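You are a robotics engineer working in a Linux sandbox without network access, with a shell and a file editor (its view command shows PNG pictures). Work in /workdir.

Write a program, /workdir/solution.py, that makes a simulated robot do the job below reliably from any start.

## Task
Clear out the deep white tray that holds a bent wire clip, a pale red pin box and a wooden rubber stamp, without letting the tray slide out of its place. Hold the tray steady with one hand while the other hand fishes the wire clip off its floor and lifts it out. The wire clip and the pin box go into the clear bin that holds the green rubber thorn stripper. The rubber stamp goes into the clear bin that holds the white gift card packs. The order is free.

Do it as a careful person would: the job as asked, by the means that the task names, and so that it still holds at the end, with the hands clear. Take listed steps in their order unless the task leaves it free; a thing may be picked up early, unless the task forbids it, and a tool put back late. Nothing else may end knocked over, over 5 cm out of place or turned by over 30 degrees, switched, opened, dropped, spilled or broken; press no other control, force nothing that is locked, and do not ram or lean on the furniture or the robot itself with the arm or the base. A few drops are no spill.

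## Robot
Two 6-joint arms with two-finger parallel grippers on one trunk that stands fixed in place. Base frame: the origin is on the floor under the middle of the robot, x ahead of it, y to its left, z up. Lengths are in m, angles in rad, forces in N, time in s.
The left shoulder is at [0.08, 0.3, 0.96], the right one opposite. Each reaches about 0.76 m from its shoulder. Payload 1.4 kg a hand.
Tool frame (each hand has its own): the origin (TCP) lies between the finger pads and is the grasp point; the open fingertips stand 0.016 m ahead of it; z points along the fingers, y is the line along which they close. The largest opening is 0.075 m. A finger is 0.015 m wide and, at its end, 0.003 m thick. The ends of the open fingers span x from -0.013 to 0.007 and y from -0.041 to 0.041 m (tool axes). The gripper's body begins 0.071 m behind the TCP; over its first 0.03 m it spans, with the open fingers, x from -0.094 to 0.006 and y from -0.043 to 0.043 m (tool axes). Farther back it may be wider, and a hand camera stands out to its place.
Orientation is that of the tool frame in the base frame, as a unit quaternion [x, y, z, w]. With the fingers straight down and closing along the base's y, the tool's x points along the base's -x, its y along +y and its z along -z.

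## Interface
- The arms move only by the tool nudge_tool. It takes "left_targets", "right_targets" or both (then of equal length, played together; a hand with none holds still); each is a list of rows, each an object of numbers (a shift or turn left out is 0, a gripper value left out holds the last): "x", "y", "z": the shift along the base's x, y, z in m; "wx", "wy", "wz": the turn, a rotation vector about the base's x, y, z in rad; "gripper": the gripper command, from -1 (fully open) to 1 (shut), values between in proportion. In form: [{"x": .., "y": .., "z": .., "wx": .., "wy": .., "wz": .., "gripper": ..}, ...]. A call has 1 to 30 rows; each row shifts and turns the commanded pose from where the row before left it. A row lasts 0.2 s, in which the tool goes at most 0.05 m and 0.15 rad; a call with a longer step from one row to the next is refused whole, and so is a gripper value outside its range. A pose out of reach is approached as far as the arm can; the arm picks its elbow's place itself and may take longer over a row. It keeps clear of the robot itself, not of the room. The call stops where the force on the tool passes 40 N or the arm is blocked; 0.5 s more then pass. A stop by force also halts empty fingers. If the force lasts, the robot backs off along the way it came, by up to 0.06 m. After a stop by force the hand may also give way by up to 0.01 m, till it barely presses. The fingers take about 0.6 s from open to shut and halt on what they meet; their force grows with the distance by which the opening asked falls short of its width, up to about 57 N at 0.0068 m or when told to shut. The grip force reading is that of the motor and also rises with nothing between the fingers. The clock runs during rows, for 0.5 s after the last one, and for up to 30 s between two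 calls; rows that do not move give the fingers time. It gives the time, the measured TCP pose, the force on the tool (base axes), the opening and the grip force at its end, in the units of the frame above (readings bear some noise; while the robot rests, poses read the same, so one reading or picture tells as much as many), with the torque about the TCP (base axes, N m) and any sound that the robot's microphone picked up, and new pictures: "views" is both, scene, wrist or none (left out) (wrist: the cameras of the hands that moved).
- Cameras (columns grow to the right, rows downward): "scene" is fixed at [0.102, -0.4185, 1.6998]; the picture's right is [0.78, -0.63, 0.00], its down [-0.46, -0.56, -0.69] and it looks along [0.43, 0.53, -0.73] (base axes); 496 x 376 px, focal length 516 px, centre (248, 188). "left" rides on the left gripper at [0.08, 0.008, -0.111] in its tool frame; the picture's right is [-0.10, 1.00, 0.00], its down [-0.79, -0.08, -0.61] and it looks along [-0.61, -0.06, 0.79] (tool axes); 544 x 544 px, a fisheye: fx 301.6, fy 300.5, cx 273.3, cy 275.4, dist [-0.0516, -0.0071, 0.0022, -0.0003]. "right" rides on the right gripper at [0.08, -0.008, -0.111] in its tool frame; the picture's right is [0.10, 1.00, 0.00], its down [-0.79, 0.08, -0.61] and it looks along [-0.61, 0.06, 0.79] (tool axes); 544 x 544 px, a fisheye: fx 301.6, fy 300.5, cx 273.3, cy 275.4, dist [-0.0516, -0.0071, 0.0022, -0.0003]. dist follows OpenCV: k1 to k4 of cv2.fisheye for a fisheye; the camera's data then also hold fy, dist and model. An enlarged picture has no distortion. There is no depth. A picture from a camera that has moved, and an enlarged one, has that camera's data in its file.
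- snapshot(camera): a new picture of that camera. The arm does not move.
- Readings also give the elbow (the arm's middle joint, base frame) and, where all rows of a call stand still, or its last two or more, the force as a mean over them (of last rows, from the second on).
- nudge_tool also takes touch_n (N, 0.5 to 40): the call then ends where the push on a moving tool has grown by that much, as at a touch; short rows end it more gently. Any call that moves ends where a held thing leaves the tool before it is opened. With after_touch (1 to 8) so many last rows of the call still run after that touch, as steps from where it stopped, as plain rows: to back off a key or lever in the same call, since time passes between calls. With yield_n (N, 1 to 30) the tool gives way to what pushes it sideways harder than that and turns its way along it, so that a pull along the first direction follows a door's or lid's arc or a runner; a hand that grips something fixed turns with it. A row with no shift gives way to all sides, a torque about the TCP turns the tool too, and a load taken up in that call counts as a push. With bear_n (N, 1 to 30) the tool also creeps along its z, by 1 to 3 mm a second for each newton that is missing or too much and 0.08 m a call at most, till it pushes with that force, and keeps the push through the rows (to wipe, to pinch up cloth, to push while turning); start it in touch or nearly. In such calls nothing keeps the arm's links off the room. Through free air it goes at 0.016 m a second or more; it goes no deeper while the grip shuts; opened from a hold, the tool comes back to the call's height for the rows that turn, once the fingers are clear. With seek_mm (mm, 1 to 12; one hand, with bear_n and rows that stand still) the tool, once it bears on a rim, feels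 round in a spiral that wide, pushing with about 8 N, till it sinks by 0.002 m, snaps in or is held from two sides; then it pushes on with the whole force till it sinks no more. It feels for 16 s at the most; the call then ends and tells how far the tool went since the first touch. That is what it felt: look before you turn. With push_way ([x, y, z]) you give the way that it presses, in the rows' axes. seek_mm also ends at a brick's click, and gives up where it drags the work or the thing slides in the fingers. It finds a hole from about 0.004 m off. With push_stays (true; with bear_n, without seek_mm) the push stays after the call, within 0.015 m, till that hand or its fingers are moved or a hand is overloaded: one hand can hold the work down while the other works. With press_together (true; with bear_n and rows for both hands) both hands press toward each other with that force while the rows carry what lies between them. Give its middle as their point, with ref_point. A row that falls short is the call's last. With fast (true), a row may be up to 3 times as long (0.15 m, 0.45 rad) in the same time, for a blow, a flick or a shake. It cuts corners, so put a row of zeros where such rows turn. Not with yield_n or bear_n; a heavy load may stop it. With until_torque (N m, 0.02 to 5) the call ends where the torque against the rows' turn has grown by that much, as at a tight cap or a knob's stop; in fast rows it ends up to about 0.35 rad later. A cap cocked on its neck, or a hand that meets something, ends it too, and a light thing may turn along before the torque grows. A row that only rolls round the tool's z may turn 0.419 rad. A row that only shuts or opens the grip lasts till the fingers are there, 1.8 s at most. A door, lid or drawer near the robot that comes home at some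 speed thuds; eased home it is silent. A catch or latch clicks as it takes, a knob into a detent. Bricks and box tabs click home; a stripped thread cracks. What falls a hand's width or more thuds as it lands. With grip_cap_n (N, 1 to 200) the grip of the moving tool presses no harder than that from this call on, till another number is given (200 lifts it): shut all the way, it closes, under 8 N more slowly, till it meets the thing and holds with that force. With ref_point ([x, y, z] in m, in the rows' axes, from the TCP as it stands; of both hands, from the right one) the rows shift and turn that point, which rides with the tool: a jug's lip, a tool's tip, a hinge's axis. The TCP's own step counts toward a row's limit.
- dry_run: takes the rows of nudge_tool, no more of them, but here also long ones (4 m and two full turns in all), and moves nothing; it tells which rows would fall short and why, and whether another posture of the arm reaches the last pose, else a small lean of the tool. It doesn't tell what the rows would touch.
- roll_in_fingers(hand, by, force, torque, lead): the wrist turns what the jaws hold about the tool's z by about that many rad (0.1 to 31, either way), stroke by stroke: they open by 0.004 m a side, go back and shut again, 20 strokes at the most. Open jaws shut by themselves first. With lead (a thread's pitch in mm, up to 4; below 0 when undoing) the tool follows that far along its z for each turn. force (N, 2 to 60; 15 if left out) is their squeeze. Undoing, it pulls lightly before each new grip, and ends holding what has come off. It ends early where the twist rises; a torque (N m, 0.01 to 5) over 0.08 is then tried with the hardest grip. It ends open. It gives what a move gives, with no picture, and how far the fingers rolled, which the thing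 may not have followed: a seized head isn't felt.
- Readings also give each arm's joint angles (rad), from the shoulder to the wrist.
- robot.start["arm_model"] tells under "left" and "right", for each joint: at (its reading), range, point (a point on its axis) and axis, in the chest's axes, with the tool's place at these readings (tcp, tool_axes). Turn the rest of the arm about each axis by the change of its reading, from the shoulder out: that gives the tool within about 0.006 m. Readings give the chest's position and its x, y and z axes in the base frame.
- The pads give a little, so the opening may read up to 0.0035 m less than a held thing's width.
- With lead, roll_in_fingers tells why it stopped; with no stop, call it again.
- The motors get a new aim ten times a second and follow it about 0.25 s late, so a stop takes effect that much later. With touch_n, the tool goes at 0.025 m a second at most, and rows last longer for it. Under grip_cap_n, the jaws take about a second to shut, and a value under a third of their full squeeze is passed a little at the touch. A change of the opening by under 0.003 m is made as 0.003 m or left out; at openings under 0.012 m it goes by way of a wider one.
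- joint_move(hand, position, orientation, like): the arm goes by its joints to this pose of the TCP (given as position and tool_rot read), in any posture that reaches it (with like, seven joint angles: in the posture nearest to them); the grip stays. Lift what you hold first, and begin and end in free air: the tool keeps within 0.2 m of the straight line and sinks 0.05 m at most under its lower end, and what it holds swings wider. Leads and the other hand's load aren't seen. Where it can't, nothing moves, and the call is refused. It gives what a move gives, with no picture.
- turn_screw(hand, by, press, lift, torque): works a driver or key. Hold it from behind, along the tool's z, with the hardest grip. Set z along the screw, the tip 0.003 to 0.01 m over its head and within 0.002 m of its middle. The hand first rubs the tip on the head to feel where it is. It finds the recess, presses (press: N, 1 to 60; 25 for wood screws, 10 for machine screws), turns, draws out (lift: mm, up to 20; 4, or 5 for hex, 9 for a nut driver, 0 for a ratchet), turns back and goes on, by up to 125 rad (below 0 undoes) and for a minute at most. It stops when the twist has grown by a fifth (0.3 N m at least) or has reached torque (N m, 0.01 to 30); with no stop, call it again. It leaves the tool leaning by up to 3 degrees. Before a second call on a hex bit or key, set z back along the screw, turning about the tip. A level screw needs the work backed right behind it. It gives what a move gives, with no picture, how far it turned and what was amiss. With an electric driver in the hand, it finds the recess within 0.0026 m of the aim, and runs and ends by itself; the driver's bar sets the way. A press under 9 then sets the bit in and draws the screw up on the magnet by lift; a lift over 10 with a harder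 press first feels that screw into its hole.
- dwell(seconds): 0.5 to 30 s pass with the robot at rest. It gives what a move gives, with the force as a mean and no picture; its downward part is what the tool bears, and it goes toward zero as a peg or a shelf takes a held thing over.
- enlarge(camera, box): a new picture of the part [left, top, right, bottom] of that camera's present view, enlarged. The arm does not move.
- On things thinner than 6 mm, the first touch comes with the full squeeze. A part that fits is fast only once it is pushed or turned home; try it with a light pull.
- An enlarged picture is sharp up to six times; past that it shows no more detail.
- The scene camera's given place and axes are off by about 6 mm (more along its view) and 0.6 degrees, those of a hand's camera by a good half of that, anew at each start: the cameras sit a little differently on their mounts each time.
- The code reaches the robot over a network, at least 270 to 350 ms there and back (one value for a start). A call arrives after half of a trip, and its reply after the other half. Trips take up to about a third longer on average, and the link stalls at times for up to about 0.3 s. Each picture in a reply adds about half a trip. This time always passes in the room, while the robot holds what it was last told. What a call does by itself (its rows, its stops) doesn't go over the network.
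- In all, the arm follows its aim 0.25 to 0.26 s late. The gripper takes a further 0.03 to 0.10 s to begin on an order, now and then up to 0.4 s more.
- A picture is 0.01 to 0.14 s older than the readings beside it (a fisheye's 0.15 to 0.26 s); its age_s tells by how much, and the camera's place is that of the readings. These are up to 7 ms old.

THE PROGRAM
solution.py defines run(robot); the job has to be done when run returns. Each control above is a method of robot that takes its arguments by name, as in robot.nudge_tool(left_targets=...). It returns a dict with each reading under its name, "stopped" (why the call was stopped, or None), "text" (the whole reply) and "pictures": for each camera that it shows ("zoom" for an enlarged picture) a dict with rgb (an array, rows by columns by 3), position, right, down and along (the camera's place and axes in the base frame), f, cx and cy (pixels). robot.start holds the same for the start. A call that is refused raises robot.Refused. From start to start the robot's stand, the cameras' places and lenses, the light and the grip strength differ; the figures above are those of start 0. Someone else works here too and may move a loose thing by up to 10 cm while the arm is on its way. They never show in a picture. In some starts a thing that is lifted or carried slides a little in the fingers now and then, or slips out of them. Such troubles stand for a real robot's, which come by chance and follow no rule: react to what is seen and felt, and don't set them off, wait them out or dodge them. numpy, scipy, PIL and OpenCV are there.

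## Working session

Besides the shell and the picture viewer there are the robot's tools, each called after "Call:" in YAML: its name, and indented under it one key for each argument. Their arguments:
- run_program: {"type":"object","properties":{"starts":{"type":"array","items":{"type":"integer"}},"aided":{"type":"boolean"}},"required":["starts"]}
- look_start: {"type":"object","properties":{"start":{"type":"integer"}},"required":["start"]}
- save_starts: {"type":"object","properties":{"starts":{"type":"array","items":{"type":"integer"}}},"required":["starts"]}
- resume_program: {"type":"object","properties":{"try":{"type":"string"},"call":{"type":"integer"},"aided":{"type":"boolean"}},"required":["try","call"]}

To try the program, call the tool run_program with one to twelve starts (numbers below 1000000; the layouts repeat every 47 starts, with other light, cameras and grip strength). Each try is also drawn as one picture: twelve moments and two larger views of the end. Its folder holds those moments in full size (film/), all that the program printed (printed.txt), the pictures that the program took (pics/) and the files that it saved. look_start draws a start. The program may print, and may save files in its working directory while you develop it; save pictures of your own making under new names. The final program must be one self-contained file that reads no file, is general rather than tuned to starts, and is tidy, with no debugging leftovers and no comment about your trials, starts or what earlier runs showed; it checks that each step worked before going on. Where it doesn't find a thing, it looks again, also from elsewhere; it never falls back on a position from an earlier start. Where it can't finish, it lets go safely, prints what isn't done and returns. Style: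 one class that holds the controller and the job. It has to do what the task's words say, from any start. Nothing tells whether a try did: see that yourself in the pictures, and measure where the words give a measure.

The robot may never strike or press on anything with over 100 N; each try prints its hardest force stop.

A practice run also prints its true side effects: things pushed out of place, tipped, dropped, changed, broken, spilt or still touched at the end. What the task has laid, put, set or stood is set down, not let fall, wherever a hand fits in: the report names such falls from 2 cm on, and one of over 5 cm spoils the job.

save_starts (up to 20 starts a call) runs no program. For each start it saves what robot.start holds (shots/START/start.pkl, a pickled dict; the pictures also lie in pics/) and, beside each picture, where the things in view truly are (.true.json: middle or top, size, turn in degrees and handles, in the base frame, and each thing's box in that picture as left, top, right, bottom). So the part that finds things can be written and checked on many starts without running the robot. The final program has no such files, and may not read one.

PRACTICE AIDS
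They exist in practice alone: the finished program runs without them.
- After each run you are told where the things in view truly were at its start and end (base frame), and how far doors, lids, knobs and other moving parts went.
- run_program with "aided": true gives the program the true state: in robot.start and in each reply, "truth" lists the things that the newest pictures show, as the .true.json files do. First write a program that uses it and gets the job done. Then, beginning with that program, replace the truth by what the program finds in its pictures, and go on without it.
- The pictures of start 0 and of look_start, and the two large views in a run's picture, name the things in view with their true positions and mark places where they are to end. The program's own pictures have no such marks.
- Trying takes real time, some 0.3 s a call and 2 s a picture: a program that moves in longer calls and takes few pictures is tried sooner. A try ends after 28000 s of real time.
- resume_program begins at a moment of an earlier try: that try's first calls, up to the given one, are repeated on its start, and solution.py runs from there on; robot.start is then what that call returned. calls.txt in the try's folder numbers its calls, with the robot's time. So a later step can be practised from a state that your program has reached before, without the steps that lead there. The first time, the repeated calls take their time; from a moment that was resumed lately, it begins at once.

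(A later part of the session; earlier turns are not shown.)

```bash
cd /workdir; cat src/a_geo.py src/b_things.py src/c_pic.py
```

```text
"""Clears a tray into two bins with a two-armed robot.

The scene camera finds the tray, the bins and the things.  The tray's rim, seen by a hand's
camera, tells where that hand truly is.  Grips and places are chosen against a model of the
hand and of all that stands near.  Lengths are in m; headings and tilts are in degrees.
"""
from types import SimpleNamespace

import cv2
import numpy as np
from scipy import ndimage
from scipy.spatial import ConvexHull, cKDTree
from scipy.spatial.transform import Rotation

inv = np.linalg.inv
norm = np.linalg.norm
UP = np.array([0.0, 0.0, 1.0])

TABLE, TABLE_EDGE = 0.900, 0.43
FLOOR = TABLE + 0.004
SAFE_HEIGHT = TABLE + 0.115
WORK_MIDDLE, WORK_REACH = np.array([0.6, 0.0]), np.array([0.13, 0.38])
# Containers: half the size of the rim, its height, the slope of the walls, and the colours of what they hold.
TRAY = dict(name="tray", half=np.array([0.0742, 0.1217]), rim=TABLE + 0.070, lean=0.15, marks=("red", "wood"))
TOOL_BIN = dict(name="bin with the thorn stripper", half=np.array([0.0988, 0.0718]), rim=TABLE + 0.067, lean=0.05,
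                marks=("green",))
CARD_BIN = dict(name="bin with the gift cards", half=np.array([0.0938, 0.0663]), rim=TABLE + 0.067, lean=0.05,
                marks=("cream",))
CORNER = 0.017
BEAD = 0.0022

FULL_OPENING = 0.075
EMPTY = 0.0012  # shut fingers that read less than this hold nothing
HOME = np.array([0, 0.8, 1.2, 0.5, 1.57, 0])  # joint angles in the middle of the work
STRETCH = np.array([0, 0, 0.42, 0, 0, 0])  # the elbow stays this far from straight
SPARE = 0.12  # and every joint, if it can, this far from its end
# A finger from its tip back: tool z, tool x of its sloping edge, thickness.  Its other edge is straight.
FINGER = np.array([[0.016, -0.0080, 0.0025], [0.0087, -0.0105, 0.0026], [0.0027, -0.0161, 0.0037],
                   [-0.0033, -0.0204, 0.0047], [-0.0113, -0.0256, 0.0062], [-0.0193, -0.0310, 0.0090],
                   [-0.0273, -0.0362, 0.0124], [-0.0353, -0.0419, 0.0157], [-0.0433, -0.0475, 0.0191],
                   [-0.0513, -0.0562, 0.0223], [-0.0600, -0.0700, 0.0250], [-0.0710, -0.0800, 0.0250]])
FINGER_EDGE, FINGER_TIP = 0.0064, 0.016


# ---------------------------------------------------------------- poses (4 x 4, or stacks of them)

def turn(vector):
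    vector = np.asarray(vector, float)
    matrices = Rotation.from_rotvec(vector.reshape(-1, 3)).as_matrix()
    return matrices.reshape(vector.shape[:-1] + (3, 3))


def pose(position, rotation=np.eye(3)):
    position = np.asarray(position, float)
    result = np.zeros(np.broadcast_shapes(position.shape[:-1], rotation.shape[:-2]) + (4, 4))
    result[..., :3, :3], result[..., :3, 3], result[..., 3, 3] = rotation, position, 1
    return result


def about_z(degrees):
    return turn(np.radians(degrees)[..., None] * UP)


def tool_axes(heading, tilt, roll=0.0):
    """Fingers leaning forward from straight down by tilt, toward heading."""
    lean = turn(np.radians(tilt)[..., None] * np.array([0, -1, 0]))
    return about_z(heading) @ lean @ np.diag([-1.0, 1.0, -1.0]) @ about_z(roll)


def carry(frame, points):
    return points @ np.swapaxes(frame[..., :3, :3], -1, -2) + frame[..., None, :3, 3]


def nudged(frame, step):
    """The frame shifted by step[:3] and turned about its own origin by step[3:]."""
    return pose(frame[..., :3, 3] + step[..., :3], turn(step[..., 3:]) @ frame[..., :3, :3])


def raised(frame, height):
    return pose(frame[..., :3, 3] + np.asarray(height)[..., None] * UP, frame[..., :3, :3])


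def step_between(start, end):
    rotation = end[..., :3, :3] @ np.swapaxes(start[..., :3, :3], -1, -2)
    vector = Rotation.from_matrix(rotation.reshape(-1, 3, 3)).as_rotvec()
    shift = end[..., :3, 3] - start[..., :3, 3]
    return np.concatenate([shift, vector.reshape(shift.shape)], -1)


def yaw_of(frame):
    return np.degrees(np.arctan2(frame[..., 1, 0], frame[..., 0, 0]))


def grid(*axes):
    return np.stack(np.meshgrid(*axes, indexing="ij"), -1).reshape(-1, len(axes))


def resample(line, spacing):
    lengths = np.r_[0, np.cumsum(norm(np.diff(line, axis=0), axis=1))]
    stops = np.linspace(0, lengths[-1], int(lengths[-1] / spacing) + 2)
    return np.column_stack([np.interp(stops, lengths, column) for column in line.T])


# ---------------------------------------------------------------- shapes, as points on them

def scatter(count):
    """Points in the unit cube, any leading run of which is spread evenly."""
    return np.arange(count)[:, None] * 1.2207440846 ** -np.arange(1.0, 4.0) % 1


def block(half, centre=(0, 0, 0), count=6000):
    """Rows of a surface point and its normal times the area that it stands for."""
    normals = np.vstack([np.eye(3), -np.eye(3)])[np.arange(count) % 6]
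    points = np.where(normals, normals, 2 * scatter(count)[np.arange(count) // 6] - 1) * half
    return np.hstack([points + centre, normals * 24 * np.prod(half) / half / count])


def lathe(profile, count):
    """As block, for a round thing about the z axis with this (radius, height) profile."""
    line = resample(np.insert(np.array(profile, float), 1, 0, 1), 0.0005)
    normals = np.cross([0, 1, 0], np.gradient(line, axis=0)) * line[:, :1] * 2 * np.pi * len(line) / count
    along, around, _ = scatter(count).T
    rows = np.stack([line, normals], 1)[(along * len(line)).astype(int)]
    return carry(pose(np.zeros(3), about_z(360 * around)), rows).reshape(-1, 6)


def resting_poses(points):
    """The poses in which a thing with its weight at the origin lies on the plane z = 0."""
    planes = ConvexHull(points).equations
    poses = []
    for *normal, offset in planes:
        normal = np.array(normal)
        stable = (planes[:, :3] @ (-offset * normal) + planes[:, 3]).max() < 2e-4
        if stable and all(other[2, :3] @ normal > -0.97 for other in poses):
            poses.append(pose(-offset * UP, Rotation.align_vectors([-UP], [normal])[0].as_matrix()))
    return np.array(poses)


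def make_thing(name, colour, skin, holds, middle, squeeze, radius=0.0):
    """Holds are the places to grip; middle is the centre of weight, which becomes the origin."""
    points = skin[:, :3] - middle
    directions = grid(*[np.arange(-3, 4)] * 3)
    corners = points[np.unique((directions @ points.T).argmax(1))]
    return SimpleNamespace(
        name=name, colour=colour, points=points, facets=skin[:, 3:], corners=corners,
        holds=np.array(holds) - middle, rests=raised(resting_poses(corners), radius),
        squeeze=squeeze, radius=radius, frame=None, former=[], tries=0, done=False)


def pin_box():
    holds = np.vstack([np.zeros((1, 3)), 0.007 * np.eye(3), -0.007 * np.eye(3)])
    return make_thing("pin box", "red", block([0.05, 0.02, 0.02]), holds, np.zeros(3), 15)


def rubber_stamp():
    handle = lathe([(0.0105, 0.020), (0.007, 0.028), (0.007, 0.044), (0.0135, 0.052), (0.0135, 0.070),
                    (0.008, 0.0775), (0.0, 0.078)], 3000)
    skin = np.hstack([block([0.031, 0.015, 0.0095], [0, 0, 0.0095], 3000), handle]).reshape(-1, 6)
    holds = [[0, 0, height] for height in (0.010, 0.034, 0.058, 0.063)]
    return make_thing("rubber stamp", "wood", skin, holds, np.array([0, 0, 0.026]), 25)


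def wire_clip():
    line = 0.001 * np.array([
        [33, 91, 5], [28, 86, 8], [22, 82, 12], [15, 78, 16.5], [9, 74.5, 21], [1.5, 74, 24], [-6.5, 76.5, 24],
        [-13, 79.5, 20], [-18.5, 83, 14.5], [-18.5, 81, 8], [-13, 75, 6], [-7.5, 68.5, 6.5], [-2.5, 62, 8],
        [1.5, 54.5, 7.5], [4.5, 46.5, 6], [6, 38.5, 5.7], [5.5, 30, 5.7], [1.5, 23, 6.2], [-6, 24, 6.7],
        [-10, 31.5, 7], [-10.5, 39.5, 8], [-8, 47, 10], [-3.5, 54, 12.5], [1, 61, 14], [3.5, 69, 13.5],
        [3, 77, 11.5], [0, 84, 8]])
    points = resample(line, 0.001)
    points = points[np.argsort(np.arange(len(points)) * 0.618034 % 1)]
    return make_thing("wire clip", "wire", points, points[:55], points.mean(0), 25, radius=0.0016)


def finger_points(openings):
    finger = []
    for z, sloping, thickness in resample(FINGER, 0.006):
        across = np.linspace(sloping, FINGER_EDGE, int((FINGER_EDGE - sloping) / 0.014) + 2)
        finger += [[x, thickness, z] for x in across] + [[FINGER_EDGE, 0, z]]
    finger = np.array(finger) + np.asarray(openings)[..., None, None] * [0, 0.5, 0]
    finger[..., 2] = np.minimum(finger[..., 2], FINGER_TIP - 0.23 * (finger[..., 0] - FINGER[0, 1]))
    return np.concatenate([finger, finger * [1, -1, 1]], -2)


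def hand_points(openings):
    """For each opening: points on the fingers, the gripper's body and the camera with its boom."""
    fingers = finger_points(openings)
    body = np.vstack([grid(np.linspace(-0.094, 0.006, 7), np.linspace(-0.047, 0.047, 7), [-0.072]),
                      grid([-0.075, -0.012], [-0.03, 0, 0.03], np.linspace(-0.16, -0.09, 5)),
                      grid(np.linspace(-0.01, 0.07, 10), [-0.012, 0.012], [-0.116]),
                      grid(np.linspace(0.072, 0.106, 4), np.linspace(-0.024, 0.024, 5), [-0.108, -0.124, -0.14])])
    return np.concatenate([fingers, np.broadcast_to(body, fingers.shape[:-2] + body.shape)], -2)


# ---------------------------------------------------------------- pictures

TABLE_SPOTS = grid(np.arange(0.48, 0.85, 0.004), np.arange(-0.45, 0.45, 0.004), [TABLE])


def view_of(picture, frame=None):
    """A picture with its camera; frame, where given, replaces the camera's reported place."""
    if frame is None:
        axes = np.column_stack([picture[key] for key in ("right", "down", "along")])
        frame = pose(picture["position"], Rotation.from_matrix(axes).as_matrix())
    view = SimpleNamespace(
        frame=frame, rgb=picture["rgb"].astype(np.float32),
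        focal=np.array([picture["f"], picture.get("fy", picture["f"])]),
        centre=np.array([picture["cx"], picture["cy"]]),
        fisheye=picture["dist"] if picture.get("model") == "fisheye" else None)
    if view.fisheye is not None:
        rows, columns = np.indices(view.rgb.shape[:2])
        radius = np.hypot(columns - view.centre[0], rows - view.centre[1])
        view.rgb[radius > 0.985 * view.focal[0]] = np.nan
    return view


def project(view, points):
    local = (points - view.frame[:3, 3]) @ view.frame[:3, :3]
    if view.fisheye is None:
        return local[..., :2] / np.maximum(local[..., 2:], 1e-3) * view.focal + view.centre
    radius = np.hypot(local[..., 0], local[..., 1]) + 1e-12
    angle = np.arctan2(radius, local[..., 2])
    bent = angle * np.polyval([*view.fisheye[::-1], 1.0], angle ** 2)
    return local[..., :2] * (bent / radius)[..., None] * view.focal + view.centre


def sample(image, pixels, outside=np.nan):
    flat = (pixels.reshape(-1, pixels.shape[-2], 2) - 0.5).astype(np.float32)
    values = cv2.remap(image, flat, None, cv2.INTER_LINEAR, borderValue=(outside,) * 3)
    return values.reshape(pixels.shape[:-1] + image.shape[2:])


def log_gray(rgb):
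    return np.log(rgb.mean(-1) + 12)


def chroma(rgb):
    """The log ratios red : green and green : blue."""
    logs = np.log(cv2.GaussianBlur(rgb, (0, 0), 0.8) + 8)
    return logs[..., :2] - logs[..., 1:]


def colour_cast(view, spots):
    """The commonest chroma at these spots of the table, whose top is neutral."""
    pixels = project(view, spots)
    light = sample(view.rgb.max(-1), pixels)
    usable = (light > 70) & (light < 245)
    counts, *edges = np.histogram2d(*sample(chroma(view.rgb), pixels)[usable].T, 121, [[-0.3025, 0.3025]] * 2)
    peak = np.unravel_index(ndimage.gaussian_filter(counts, 2).argmax(), counts.shape)
    return edges[0][list(peak)] + 0.0025


def level_plane(frame, half, cell):
    """A raster of points in the frame's x-y plane."""
    xs, ys = (np.arange(-round(h / cell), round(h / cell) + 1) * cell for h in half)
    return carry(frame, grid(xs, ys, [0.0])).reshape(len(xs), len(ys), 3)


def straight_edges(flat, axis, cell, length):
    """How much of this length (in cells) shows a line that runs across the axis."""
    ridge = ndimage.gaussian_filter1d(flat, max(0.0012 / cell, 0.8), axis, order=2)
    ridge = np.nan_to_num(ridge / (np.abs(ridge) + 0.015))
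    ridge = np.abs(ndimage.uniform_filter1d(ridge, round(0.03 / cell), 1 - axis))
    ridge = ndimage.uniform_filter1d(ridge, round(length), 1 - axis)
    return ndimage.gaussian_filter1d(ridge, 0.0015 / cell, axis) + 0.001


def find_outline(views, shape, centre, reach, yaws, cell, marks=(), others=()):
    """The level rectangle of straight edges that best matches a container's rim.

    It has to hold some of each of the marks (colours) and to keep clear of the others.
    """
    grays = [log_gray(view.rgb) for view in views]
    maps = [colours(view) for view in views] if marks else []
    spans = np.round(shape.half / cell).astype(int)
    inner = np.s_[spans[0]:-spans[0], spans[1]:-spans[1]]

    def covered(values):
        return ndimage.uniform_filter(values, 2 * spans)[inner] * 4 * shape.half.prod()

    best = SimpleNamespace(score=-np.inf)
    for yaw in yaws:
        axes = about_z(yaw)
        plane = level_plane(pose([*centre, shape.rim], axes), shape.half + np.abs(axes[:2, :2]) @ reach, cell)
        flats = [sample(gray, project(view, plane)) for view, gray in zip(views, grays)]
        centres = plane[inner]
        scores = 1.0 * (np.abs(centres[..., :2] - centre) <= reach).all(-1)
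        for axis in (0, 1):
            edges = np.mean([straight_edges(flat, axis, cell, 1.6 * spans[1 - axis]) for flat in flats], 0)
            scores *= (np.roll(edges, spans[axis], axis) * np.roll(edges, -spans[axis], axis))[inner] ** 0.25
        for mark in marks:
            shown = [sample(colour[mark], project(view, plane - 0.025 * UP), 0) for view, colour in zip(views, maps)]
            scores *= ramp(covered(np.mean(shown, 0)), 0, 0.0005)
        for other in others:
            scores *= covered(1.0 * inside(other, plane)) < 0.0004
        peak = np.unravel_index(scores.argmax(), scores.shape)
        if scores[peak] > best.score:
            best = SimpleNamespace(score=scores[peak], frame=pose(centres[peak], axes))
    return best


def rim_points():
    """Points along the middle of the tray's rolled rim, in the tray's frame."""
    angles = np.radians(grid([0, 90, 180, 270], np.linspace(1, 89, 10)).sum(1))
    outward = np.column_stack([np.cos(angles), np.sin(angles)])
    corners = np.sign(outward) * (TRAY["half"] - CORNER) + CORNER * outward
    return resample(np.pad(np.vstack([corners, corners[:1]]), [(0, 0), (0, 1)]), 0.005)[:-1]


def rim_evidence(view, gray, tray, span):
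    """How much each rim point's surroundings look like a bright bead, by sideways offset (px)."""
    points = carry(tray, rim_points())
    tangents = np.roll(points, -1, 0) - np.roll(points, 1, 0)
    tangents /= norm(tangents, axis=1, keepdims=True)
    pixels = project(view, points)
    along = project(view, points + 0.001 * tangents) - pixels
    scale = norm(along, axis=1, keepdims=True)
    along /= scale
    side = np.cross(tangents, points - view.frame[:3, 3])
    side *= BEAD * np.sign((side * np.cross(tangents, UP)).sum(1, keepdims=True)) / norm(side, axis=1, keepdims=True)
    across = along[:, ::-1] * [-1, 1]
    radius = ((project(view, points + side) - pixels) * across).sum(1, keepdims=True)
    across, radius = across * np.sign(radius), np.abs(radius)
    offsets = np.arange(-span, span + 0.01, 0.5)
    probe = (np.clip(0.35 * radius, 1.0, 2.5) * across)[:, None]
    table = 0
    for sign, weight in ((-1, 1.0), (1, 0.6)):
        edge = pixels[:, None] + across[:, None] * (offsets + sign * radius)[..., None]
        spots = [edge + (shift * np.clip(scale, 1, 3) * along)[:, None] for shift in (-1.2, 0, 1.2)]
        rise = sign * np.nan_to_num(np.mean([sample(gray, s - probe) - sample(gray, s + probe) for s in spots], 0))
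        table = table + weight * np.where(rise > 0, 1, 0.5) * rise / (np.abs(rise) + 0.1)
    moved = project(view, carry(nudged(tray, 1e-4 * np.eye(6)), rim_points()))
    return table, ((moved - pixels) * across).sum(-1).T / 1e-4


def fit_rim(view, tray, covariance, rng):
    """The step from the tray's expected pose to the one that the picture shows."""
    gray, precision = log_gray(view.rgb), inv(covariance)

    def evidence(table, offsets):
        columns = np.clip(2 * offsets + table.shape[1] // 2, 0, table.shape[1] - 1.001)
        whole, rows = columns.astype(int), np.arange(len(table))
        return table[rows, whole] + (table[rows, whole + 1] - table[rows, whole]) * (columns - whole)

    def climb(origin, steps, span, blurs):
        table, jacobian = rim_evidence(view, gray, nudged(tray, origin), span)
        for blur in blurs:
            soft = ndimage.gaussian_filter1d(ndimage.maximum_filter1d(table, int(2 * blur) | 1, 1), blur, 1)
            spread = np.linalg.cholesky(inv(jacobian.T @ jacobian / len(table) / (0.45 * blur) ** 2 + 4 * precision))
            for shrink in (1.0, 0.7, 0.5):
                trials = steps[:, None] + shrink * rng.normal(size=(len(steps), 30 if len(steps) < 99 else 1, 6)) @ spread.T
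                trials[:, 0] = steps
                scores = 100 * evidence(soft, (trials - origin) @ jacobian.T).mean(-1)
                scores -= 0.5 * (trials @ precision * trials).sum(-1)
                order = np.argsort(-scores.max(1))[:40]
                steps, scores = trials[order, scores.argmax(1)[order]], scores.max(1)[order]
        seen = evidence(table, (steps[0] - origin) @ jacobian.T) > 0.6
        return SimpleNamespace(steps=steps, step=steps[0], score=scores[0], jacobian=jacobian, seen=seen)

    guesses = 0.9 * rng.multivariate_normal(np.zeros(6), covariance, 8000)
    rough = climb(np.zeros(6), guesses, 80, (6, 5, 3, 2))
    starts = [np.zeros(6)]
    for step in rough.steps:
        if all(np.sqrt(np.mean((rough.jacobian @ (step - other)) ** 2)) > 3 for other in starts):
            starts.append(step)
    fits = []
    for step in starts[:5]:
        step = climb(step, np.tile(step, (4, 1)), 16, (5, 3, 2)).step
        fits.append(climb(step, np.tile(step, (4, 1)), 8, (2, 1, 0.5, 0.25)))
    return max(fits, key=lambda fit: fit.score)


def fit_fingers(views):
    """The shift of the open fingers from where these views, given in the tool's frame, expect them."""
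    z, sloping, thickness = FINGER[1:10].T
    points, outward = [], []
    for sign in (-1, 1):
        inner = np.full_like(z, sign * FULL_OPENING / 2)
        points += [np.column_stack([np.full_like(z, FINGER_EDGE), inner + sign * thickness, z]),
                   np.column_stack([sloping, inner, z]), [[FINGER_EDGE, sign * 0.039, 0.0127]] * 2]
        outward += [[[0, sign, 0]] * len(z), [[0, -sign, 0]] * len(z), [UP] * 2]
    points, outward = np.vstack(points), np.vstack(outward)
    shift = np.zeros(3)
    for cell, probe in ((0.0015, 0.0012), (0.0003, 0.0005)):
        shifts = shift + grid(*[np.arange(-8, 9) * cell] * 3)
        scores = -0.5 * (shifts ** 2).sum(1) / 0.01 ** 2
        for view in views:
            gray = cv2.GaussianBlur(log_gray(view.rgb), (0, 0), 0.7)
            outside, inside = (sample(gray, project(view, points + shifts[:, None] + sign * probe * outward))
                               for sign in (1, -1))
            scores += np.tanh(1.2 * np.nan_to_num(outside - inside)).sum(1)
        shift = shifts[scores.argmax()]
    return shift
```

```bash
cd /workdir; cat src/c_things.py src/d_arm.py src/e_plan.py src/z_run.py
```

```text
# ---------------------------------------------------------------- finding things in pictures

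def ramp(values, low, high):
    return np.clip((values - low) / (high - low), 0, 1)


def colours(view):
    """For each pixel, from 0 to 1: how red, wooden, green, cream, tinted at all, and light it is."""
    rg, gb = np.moveaxis(chroma(view.rgb) - view.cast, -1, 0)
    gray = view.rgb.mean(-1)
    redness, brownness = rg - 1.5 * np.maximum(gb, 0), np.minimum(1.25 * rg, gb)
    red, light = ramp(redness, 0.1, 0.3), ramp(gray / np.nanpercentile(gray, 85), 0.35, 0.5)
    maps = dict(red=red, wood=ramp(brownness, 0.1, 0.2) * ramp(gb - 2.5 * rg, 0.1, 0) * (1 - red),
                green=ramp(-rg, 0.15, 0.3), tinted=ramp(np.abs(rg), 0.06, 0.14), light=light,
                cream=light * ramp(np.abs(gb - 0.05), 0.04, 0.02) * ramp(np.abs(rg - 0.02), 0.06, 0.04))
    return {name: np.nan_to_num(values).astype(np.float32) for name, values in maps.items()}


def evidence_of(thing, view, scale):
    """Above 0 where the picture looks like the thing, below 0 where it shows bare ground (scale: px per m)."""
    maps = colours(view)
    bare = maps["light"] * (1 - maps["tinted"])
    if thing.colour != "wire":
        return maps[thing.colour] - 0.8 * bare
    gray = np.nan_to_num(cv2.GaussianBlur(log_gray(view.rgb), (0, 0), 0.3 * thing.radius * scale))
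    size = int(5 * thing.radius * scale + 2) | 1
    depth = cv2.morphologyEx(gray, cv2.MORPH_BLACKHAT, cv2.getStructuringElement(cv2.MORPH_ELLIPSE, (size, size)))
    line = np.tanh(depth / 0.3) * (gray > 0) * (1 - maps["red"]) * (1 - maps["wood"]) * (1 - maps["green"])
    return line - 0.3 * bare * (1 - line)


def inside(container, points, margin=0.0):
    local = (points - container.frame[:3, 3]) @ container.frame[:3, :2]
    return (np.abs(local) < container.half - margin).all(-1)


def behind_wall(tray, eye, points, margin=BEAD):
    depth = tray.rim - points[..., 2:]
    crossing = points + (eye - points) * depth / np.maximum(eye[2] - points[..., 2:], 1e-3)
    return (depth[..., 0] > 0) & (inside(tray, points) != inside(tray, crossing, margin))


def fit_thing(thing, views, seeds, penalty, tray, rng, former=()):
    """The pose near one of the seeds in which the thing's outline best matches the views.

    A view that shows all of the thing there gives a match of about 1.  What the former
    views show there, which were taken while the thing was elsewhere, does not count.
    """
    present, views = len(views), [*views, *former]

    def match(frames, images, count):
        points, matches = carry(frames, thing.points[:count]), []
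        for view, image, distance in zip(views, images, distances):
            eye = view.frame[:3, 3]
            values = sample(image, project(view, points), 0) * ~behind_wall(tray, eye, points)
            if thing.facets.size:
                rays, facets = (points - eye) @ frames[:, :3, :3], thing.facets[:count]
                values = values * np.abs((rays * facets).sum(-1)) * (rays ** 2).sum(-1) ** -1.5
                values *= 2 * distance ** 2 / norm(facets, axis=1).mean()
            matches.append(values.mean(-1))
        return np.array(matches[:present]) - np.maximum(matches[present:] or 0, 0)

    def rate(frames, images, count):
        parts = np.array_split(frames, len(frames) // 2000 + 1)
        return np.concatenate([match(part, images, count).mean(0) - penalty(part) for part in parts])

    frames = seeds
    for blur, count, keep in ((0.005, 40, 150), (0.003, 80, 30), (0.0015, 300, 6), (0.0007, 800, 1)):
        distances = [norm(view.frame[:3, 3] - np.median(frames[:, :3, 3], 0)) for view in views]
        images = []
        for view, distance in zip(views, distances):
            scale = view.focal[0] / distance
            image = evidence_of(thing, view, scale)
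            if thing.colour == "wire":
                image = ndimage.maximum_filter(image, int(blur * scale) | 1)
            images.append(cv2.GaussianBlur(image, (0, 0), 0.7 * blur * scale))
        scores = rate(frames, images, count)
        order = np.argsort(-scores)[:keep]
        frames, scores = frames[order], scores[order]
        for shrink in np.geomspace(1.2, 0.3, 8 if keep > 1 else 16):
            steps = rng.normal(size=(len(frames), max(12, 60 // keep), 6)) * shrink * blur * np.repeat([1, 25], 3)
            steps[:, ::2, 2:5] = 0
            steps[:, 0] = 0
            trials = nudged(frames[:, None], steps)
            scores = rate(trials.reshape(-1, 4, 4), images, count).reshape(len(frames), -1)
            frames = trials[np.arange(len(frames)), scores.argmax(1)]
    return SimpleNamespace(frame=frames[0], matches=match(frames, images, count)[:, 0])


def lying_poses(thing, places, yaws):
    turned = pose(np.zeros(3), about_z(yaws))[:, None] @ thing.rests
    return (pose(places)[:, None] @ turned.reshape(-1, 4, 4)).reshape(-1, 4, 4)


def underside(thing, frames):
    return carry(frames, thing.corners)[..., 2].min(-1) - thing.radius


def lean_of(thing, frames):
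    """The angle (rad) from the nearest of the thing's resting poses."""
    return np.arccos(np.minimum((frames[..., 2, :3] @ thing.rests[:, 2, :3].T).max(-1), 1))


def unrest(thing, frames):
    """A penalty for poses in which the thing does not simply lie on a floor."""
    gaps = underside(thing, frames) - FLOOR
    aloft = np.tanh(lean_of(thing, frames) / 0.12) + np.tanh(np.abs(gaps) / 0.005)
    return 0.08 * aloft + 20 * np.maximum(-gaps - 0.002, 0)


def contents_of(container, views, tray):
    """Points of whatever stands in a clear bin: the room that no view sees through to bare or green ground."""
    heights = np.arange(FLOOR + 0.003, container.rim + 0.028, 0.003)
    floor = level_plane(pose([*container.frame[:2, 3], 0], container.frame[:3, :3]), container.half - 0.004, 0.0015)
    room = floor + heights[:, None, None, None] * UP
    free = np.zeros(room.shape[:-1])
    for view in views:
        hidden = behind_wall(tray, view.frame[:3, 3], room, -BEAD)
        gray = view.rgb.mean(-1)
        levels = sample(gray, project(view, room[0]))
        shown = ~hidden[0] & np.isfinite(levels)
        if shown.mean() < 0.1:
            continue
        cast, level = colour_cast(view, room[0][shown]), np.percentile(levels[shown], 60)
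        rg, gb = np.moveaxis(cv2.GaussianBlur(chroma(view.rgb) - cast, (0, 0), 1.5), -1, 0)
        bare = ramp(gb, 0.022, 0.008) * ramp(np.maximum(-gb, np.abs(rg)), 0.05, 0.03) * ramp(gray / level, 0.5, 0.65)
        bare *= cv2.dilate(view.rgb.max(-1), np.ones((3, 3))) < 240
        bare = np.nan_to_num(np.maximum(bare, ramp(-rg, 0.4, 0.6))).astype(np.float32)
        free += sample(cv2.GaussianBlur(bare, (0, 0), 1.5), project(view, room), 0) * ~hidden
    solid = ndimage.binary_opening(np.pad(free < 0.7, 1, "edge"), np.ones((2, 3, 3)))[1:-1, 1:-1, 1:-1]
    parts = ndimage.label(solid)[0]
    return room[solid & (np.isin(parts, parts[:3]) | (np.bincount(parts.ravel())[parts] > 700))]


# ---------------------------------------------------------------- arm kinematics

def arm_chain(model, chest):
    moving = norm(model["axis"], axis=1) > 0.5
    axes = np.array(model["axis"])[moving] @ chest[:3, :3].T
    tool = Rotation.from_matrix(np.transpose(model["tool_axes"])).as_matrix()
    return SimpleNamespace(
        moving=moving, zero=np.array(model["at"])[moving], limits=np.array(model["range"])[moving],
        axes=axes / norm(axes, axis=1, keepdims=True), tool=chest @ pose(model["tcp"], tool),
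        points=carry(chest, np.array(model["point"])[moving]))


def corrected(chain, errors):
    """The chain with offsets of its six joints, of its stand and of its tool."""
    pivot = pose([*WORK_MIDDLE, TABLE])
    stand = nudged(pivot, errors[6:12]) @ inv(pivot)
    return SimpleNamespace(
        zero=chain.zero - errors[:6], limits=chain.limits, axes=chain.axes @ stand[:3, :3].T,
        points=carry(stand, chain.points), tool=stand @ chain.tool @ nudged(np.eye(4), errors[12:]))


def forward(chain, joints):
    """The tool's pose and its Jacobian."""
    frame, points, axes = np.eye(4), [], []
    for k, (point, axis) in enumerate(zip(chain.points, chain.axes)):
        rotation = turn((joints[..., k, None] - chain.zero[k]) * axis)
        frame = frame @ pose(point - rotation @ point, rotation)
        points.append(frame[..., :3, :3] @ point + frame[..., :3, 3])
        axes.append(frame[..., :3, :3] @ axis)
    frame = frame @ chain.tool
    points, axes = np.stack(points, -1), np.stack(axes, -1)
    levers = np.cross(axes, frame[..., :3, 3:] - points, axis=-2)
    return frame, np.concatenate([levers, axes], -2)


def inverse(chain, frames, seed):
    """Joint angles for the tool poses, and how far (rad) they stay from the joints' ends."""
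    joints = np.broadcast_to(seed, frames.shape[:-2] + (6,))
    weights = np.array([1, 1, 1, 0.2, 0.2, 0.2])
    for _ in range(14):
        reached, jacobian = forward(chain, joints)
        error = step_between(reached, frames) * weights
        jacobian = jacobian * weights[:, None]
        transposed = np.swapaxes(jacobian, -1, -2)
        damping = (1e-5 + 0.5 * (error ** 2).sum(-1))[..., None, None] * np.eye(6)
        step = np.linalg.solve(transposed @ jacobian + damping, transposed @ error[..., None])[..., 0]
        joints = np.clip(joints + step, chain.limits[:, 0] + STRETCH, chain.limits[:, 1])
    spare = np.minimum(joints - chain.limits[:, 0] - STRETCH, chain.limits[:, 1] - joints).min(-1)
    return joints, np.where(norm(error, axis=-1) < 5e-4, spare, -1.0)


def leaned(chain, tools):
    """The tool poses, each with its fingers leaned forward as little as brings it into reach."""
    leans = np.radians(np.arange(0, 25, 1.5))
    options = tools[:, None] @ pose(np.zeros(3), turn(np.outer(leans, [0, -1, 0])))
    worth = np.minimum(inverse(chain, options, HOME)[1], 0.6 * SPARE) - 0.1 * leans
    return options[np.arange(len(tools)), worth.argmax(1)]


def facing(chain, frame):
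    """The heading from the shoulder to the frame."""
    x, y, _ = frame[:3, 3] - chain.points[0]
    return np.degrees(np.arctan2(y, x))


# ---------------------------------------------------------------- choosing grips and places

CELL = 0.0015
MARGINS = CELL * np.array([0, 1, 2, 3, 4, 6, 8, 11])
GROUND = level_plane(pose([0.55, 0, 0]), (0.3, 0.6), CELL)


def cells_of(points):
    cells = np.clip(np.round((points[..., :2] - GROUND[0, 0, :2]) / CELL), 0, np.array(GROUND.shape[:2]) - 1)
    return tuple(np.moveaxis(cells.astype(int), -1, 0))


def cloud_of(thing):
    points = carry(thing.frame, thing.points)
    return (points[:, None] + np.unique(thing.radius * grid([-1, 0, 1], [-1, 0, 1], [1]), axis=0)).reshape(-1, 3)


def ground_of(containers, clouds):
    """For each cell and margin: the top of the walls and clouds within that margin.  Floors are left out."""
    heights = np.zeros(GROUND.shape[:2], np.float32)
    for container in containers:
        local = np.abs((GROUND - container.frame[:3, 3]) @ container.frame[:3, :2]) - container.half + CORNER
        outward = norm(np.maximum(local, 0), axis=-1) + np.minimum(local.max(-1), 0) - CORNER
        wall = container.rim + BEAD + np.minimum(outward + BEAD, 0) / container.lean
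        np.maximum(heights, wall, out=heights, where=(outward < BEAD) & (wall > FLOOR), casting="unsafe")
    for cloud in clouds:
        np.maximum.at(heights, cells_of(cloud), cloud[:, 2])
    discs = (cv2.getStructuringElement(cv2.MORPH_ELLIPSE, (2 * round(margin / CELL) + 1,) * 2) for margin in MARGINS)
    return np.dstack([cv2.dilate(heights, disc) for disc in discs])


def clearance(ground, points):
    """The least distance of each set of points from the ground; below 0 where they are in it."""
    gaps = points[..., 2:].astype(np.float32) - ground[cells_of(points)]
    margins = MARGINS.astype(np.float32)
    return np.where(gaps > 0, np.hypot(gaps, margins), margins + 0.1 * gaps).min((-1, -2))


def side_room(ground, points):
    """How far each set of points is, sideways, from ground that rises well above them."""
    higher = ground[cells_of(points)] > points[..., 2:] + 0.012
    return np.where(higher.any(-2), MARGINS, 0.02).min(-1)


def room_score(gaps, enough):
    return np.minimum(gaps, enough) + 2 * np.minimum(gaps - 0.004, 0)


def reach_score(hand, tools):
    return -0.04 * ramp(inverse(hand.model, tools, HOME)[1], SPARE, 0) ** 2


def improve(rate, samples, spread, groups, rng):
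    """The best sample of each group, bettered by random steps, and its score."""
    scores = rate(samples)
    leaders = [np.flatnonzero(groups == group) for group in np.unique(groups)]
    samples = np.array([samples[members[np.argsort(-scores[members])[np.arange(3) % len(members)]]]
                        for members in leaders])
    for shrink in np.geomspace(1, 0.25, 6):
        steps = rng.normal(size=(len(samples), 48, len(spread))) * spread * shrink
        steps[:, :3] = 0
        trials = np.tile(samples, (1, 16, 1)) + steps
        scores = rate(trials.reshape(-1, len(spread))).reshape(len(samples), -1)
        samples = np.take_along_axis(trials, np.argsort(-scores)[:, :3, None], 1)
    return samples[:, 0], scores.max(1)


def pinch(thing, tools, openings):
    """The tool poses centred on what lies between the fingers, its width, and how sure a hold it gives."""
    local = carry(inv(tools) @ thing.frame, thing.points[:700])
    x, y, z = np.moveaxis(local, -1, 0)
    sloping = np.interp(-z, -FINGER[:, 0], FINGER[:, 1])
    depth = np.minimum(np.minimum(FINGER_EDGE - x, 0.8 * (x - sloping)), FINGER_TIP - 0.002 - z)
    between = (depth > -0.004) & (np.abs(y) < openings[:, None] / 2)
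    reaches, worths, contacts = [], [], []
    for sign in (-1, 1):
        reach = np.where(between, sign * y, -0.01).max(-1, keepdims=True)
        worth = np.where(between, np.minimum(depth, 0.008) - 1.2 * (reach - sign * y), -0.03)
        weights = np.exp(worth / 0.0015)
        reaches.append(reach[:, 0])
        worths.append(0.0015 * np.log(weights.sum(-1)))
        contacts.append((weights[..., None] * local).sum(1) / weights.sum(1, keepdims=True))
    askew = norm((contacts[0] - contacts[1])[:, ::2], axis=1)
    lever = norm(carry(tools, np.mean(contacts, 0)[:, None])[:, 0, :2] - thing.frame[:2, 3], axis=1)
    centred = tools @ pose(np.outer(reaches[1] - reaches[0], [0, 0.5, 0]))
    return centred, sum(reaches) + 2 * thing.radius, np.minimum(*worths) - 0.3 * askew - 0.07 * lever


def plan_grips(hand, thing, sector, ground, ground_without, rng):
    """A good grip from each part of the sector of headings, the best first."""
    def grips(samples):
        openings = np.clip(samples[:, 5], 0.016, FULL_OPENING)
        tools, widths, hold = pinch(thing, pose(samples[:, :3], tool_axes(samples[:, 3], samples[:, 4])), openings)
        return tools, openings, widths, hold

    def rate(samples):
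        tools, openings, widths, hold = grips(samples)
        scores = hold + room_score((openings - widths) / 2, 0.012) * 0.3 - 0.02 * openings - 1
        fair = np.argsort(-scores)[:700]
        tools, openings, widths = tools[fair], openings[fair], widths[fair]
        points = carry(tools, hand_points(openings))
        closing = clearance(ground_without, carry(tools, finger_points((openings + widths) / 2)))
        scores[fair] += 1 + room_score(np.minimum(clearance(ground, points), closing), 0.011)
        height = points[..., 2].min(-1) - FLOOR
        scores[fair] += 2 * np.minimum(height - 0.004, 0) + 0.1 * np.minimum(height, 0.014) + reach_score(hand, tools)
        return scores - 5e-5 * np.abs(samples[:, 4] - 35)

    count = 4000
    holds = carry(thing.frame, rng.choice(thing.holds, count)) + rng.normal(0, 0.003, (count, 3))
    holds[:, 2] = np.maximum(holds[:, 2], FLOOR + 0.018)
    headings = rng.uniform(*sector, count)
    samples = np.column_stack([holds, headings, rng.uniform(18, 48, count), rng.uniform(0.02, FULL_OPENING, count)])
    samples, scores = improve(rate, samples, [0.003, 0.003, 0.003, 5, 3, 0.005], (headings - headings.min()) // 24, rng)
    tools, openings, widths, _ = grips(samples)
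    return [SimpleNamespace(tool=tools[k], heading=samples[k, 3], opening=openings[k], width=widths[k], score=scores[k])
            for k in np.argsort(-scores)]


def lowest_points(thing, axes):
    """The thing's points, 4 mm apart, that are lowest when it is turned so."""
    points = thing.points[np.argsort(thing.points @ axes[2])]
    firsts = np.unique(np.round(points @ axes[:2].T / 0.004), axis=0, return_index=True)[1]
    return np.vstack([thing.corners, points[firsts]])


def floor_spots(container, spacing):
    return level_plane(container.frame, container.half - 0.025, spacing).reshape(-1, 3) * [1, 1, 0] + FLOOR * UP


def spare_places(thing, container, ground):
    """Some places where the thing, lying as it does, would fit on the container's floor, and the room at each."""
    lying = pose(np.zeros(3), about_z(-yaw_of(thing.frame)) @ thing.frame[:3, :3])
    lying = raised(lying, -underside(thing, lying))
    points = carry(lying, lowest_points(thing, lying[:3, :3]))
    frames = pose(floor_spots(container, 0.007), about_z(np.arange(0, 360, 10.0))[:, None])
    rooms = np.array([side_room(ground, carry(turned, points)) for turned in frames])
    best = np.arange(len(frames))[:, None], np.argsort(-rooms)[:, [0, 2, 5]]
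    return SimpleNamespace(frames=frames[best].reshape(-1, 4, 4), rooms=rooms[best].ravel(), half=np.abs(points).max(0))


def plan_place(hand, thing, held, opening, container, ground, spare, rng):
    """The pose of the tool that sets the thing, held so, low and level in the container.

    It leaves one of the spare places free for a thing that comes later, if there are any.
    """
    def axes(heading, tilt, bank):
        return about_z(heading) @ turn(np.radians(bank)[..., None] * [1, 0, 0]) @ tool_axes(0.0, tilt) @ held[:3, :3]

    attitudes = grid(np.arange(15.0, 56), np.arange(-14.0, 15, 2))
    level, bank = attitudes[lean_of(thing, axes(0.0, *attitudes.T)).argmin()]
    bottom = lowest_points(thing, axes(0.0, level, bank))

    def places(samples):
        frames = pose(np.pad(samples[:, :2], [(0, 0), (0, 1)]), axes(samples[:, 2], samples[:, 3], bank))
        frames = raised(frames, FLOOR - underside(thing, frames))
        points = carry(frames, bottom)
        perch = np.maximum((ground[..., 0][cells_of(points)] - points[..., 2]).max(-1), 0)
        return raised(frames, perch), points + perch[:, None, None] * UP, perch

    def rate(samples):
        frames, points, perch = places(samples)
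        scores = 0.02 * np.tanh(side_room(ground, points) / 0.012) - 0.8 * perch - 1
        scores += 0.004 * np.tanh(clearance(ground, points) / 0.006)
        scores -= 0.1 * np.maximum(lean_of(thing, frames) - 0.03, 0) + ~inside(container, frames[:, :3, 3])
        fair = np.argsort(-scores)[:600]
        tools = frames[fair] @ inv(held)
        if spare:
            local = carry(inv(spare.frames), carry(frames[fair], thing.points[:50])[:, None])
            apart = (np.abs(local) - spare.half)[..., :2].max(-1).min(-1)
            scores[fair] += np.clip(np.minimum(apart, spare.rooms), -0.008, 0.012).max(-1)
        points = carry(tools, hand_points(opening))
        scores[fair] += 1 + room_score(clearance(ground, points), 0.009) + reach_score(hand, tools)
        scores[fair] += 2 * np.minimum(points[..., 2].min(-1) - FLOOR - 0.002, 0)
        return scores

    count = 4000
    spots = rng.choice(floor_spots(container, 0.002), count)[:, :2]
    headings = facing(hand.model, container.frame) + rng.uniform(-95, 95, count)
    samples = np.column_stack([spots, headings, np.clip(level + rng.normal(0, 4, count), 15, 60)])
    samples, scores = improve(rate, samples, [0.005, 0.005, 6, 2], (headings - headings.min()) // 32, rng)
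    frames, _, perch = places(samples)
    best = scores.argmax()
    return SimpleNamespace(tool=frames[best] @ inv(held), perch=perch[best], score=scores[best])


def plan_wall_grip(hand, tray, opening, ground, avoid):
    """The pose of the tool that takes the tray's wall between the fingers, far from the points to avoid."""
    points = rim_points()
    straight = (np.abs(points[:, :2]) < tray.half - 0.03).any(1)
    along = (np.roll(points, -1, 0) - points)[straight][::2] @ tray.frame[:3, :3].T
    along /= norm(along, axis=1, keepdims=True)
    points = carry(tray.frame, points[straight][::2]) - 0.006 * UP
    headings = np.degrees(np.arctan2(along[:, 1], along[:, 0]))[:, None, None] + np.array([[0], [180]])
    axes = turn(tray.lean * along)[:, None, None] @ tool_axes(headings, np.arange(20.0, 50, 3))
    tools = pose(points[:, None, None], axes).reshape(-1, 4, 4)
    points = carry(tools, hand_points(opening))
    apart = cKDTree(avoid).query(points[:, ::3])[0].min(1)
    scores = room_score(clearance(ground, points), 0.008) + reach_score(hand, tools)
    scores += 0.02 * apart + np.minimum(apart - 0.04, 0)
    return SimpleNamespace(tool=tools[scores.argmax()], score=scores.max())


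def run(robot):
    TrayJob(robot).run()
```

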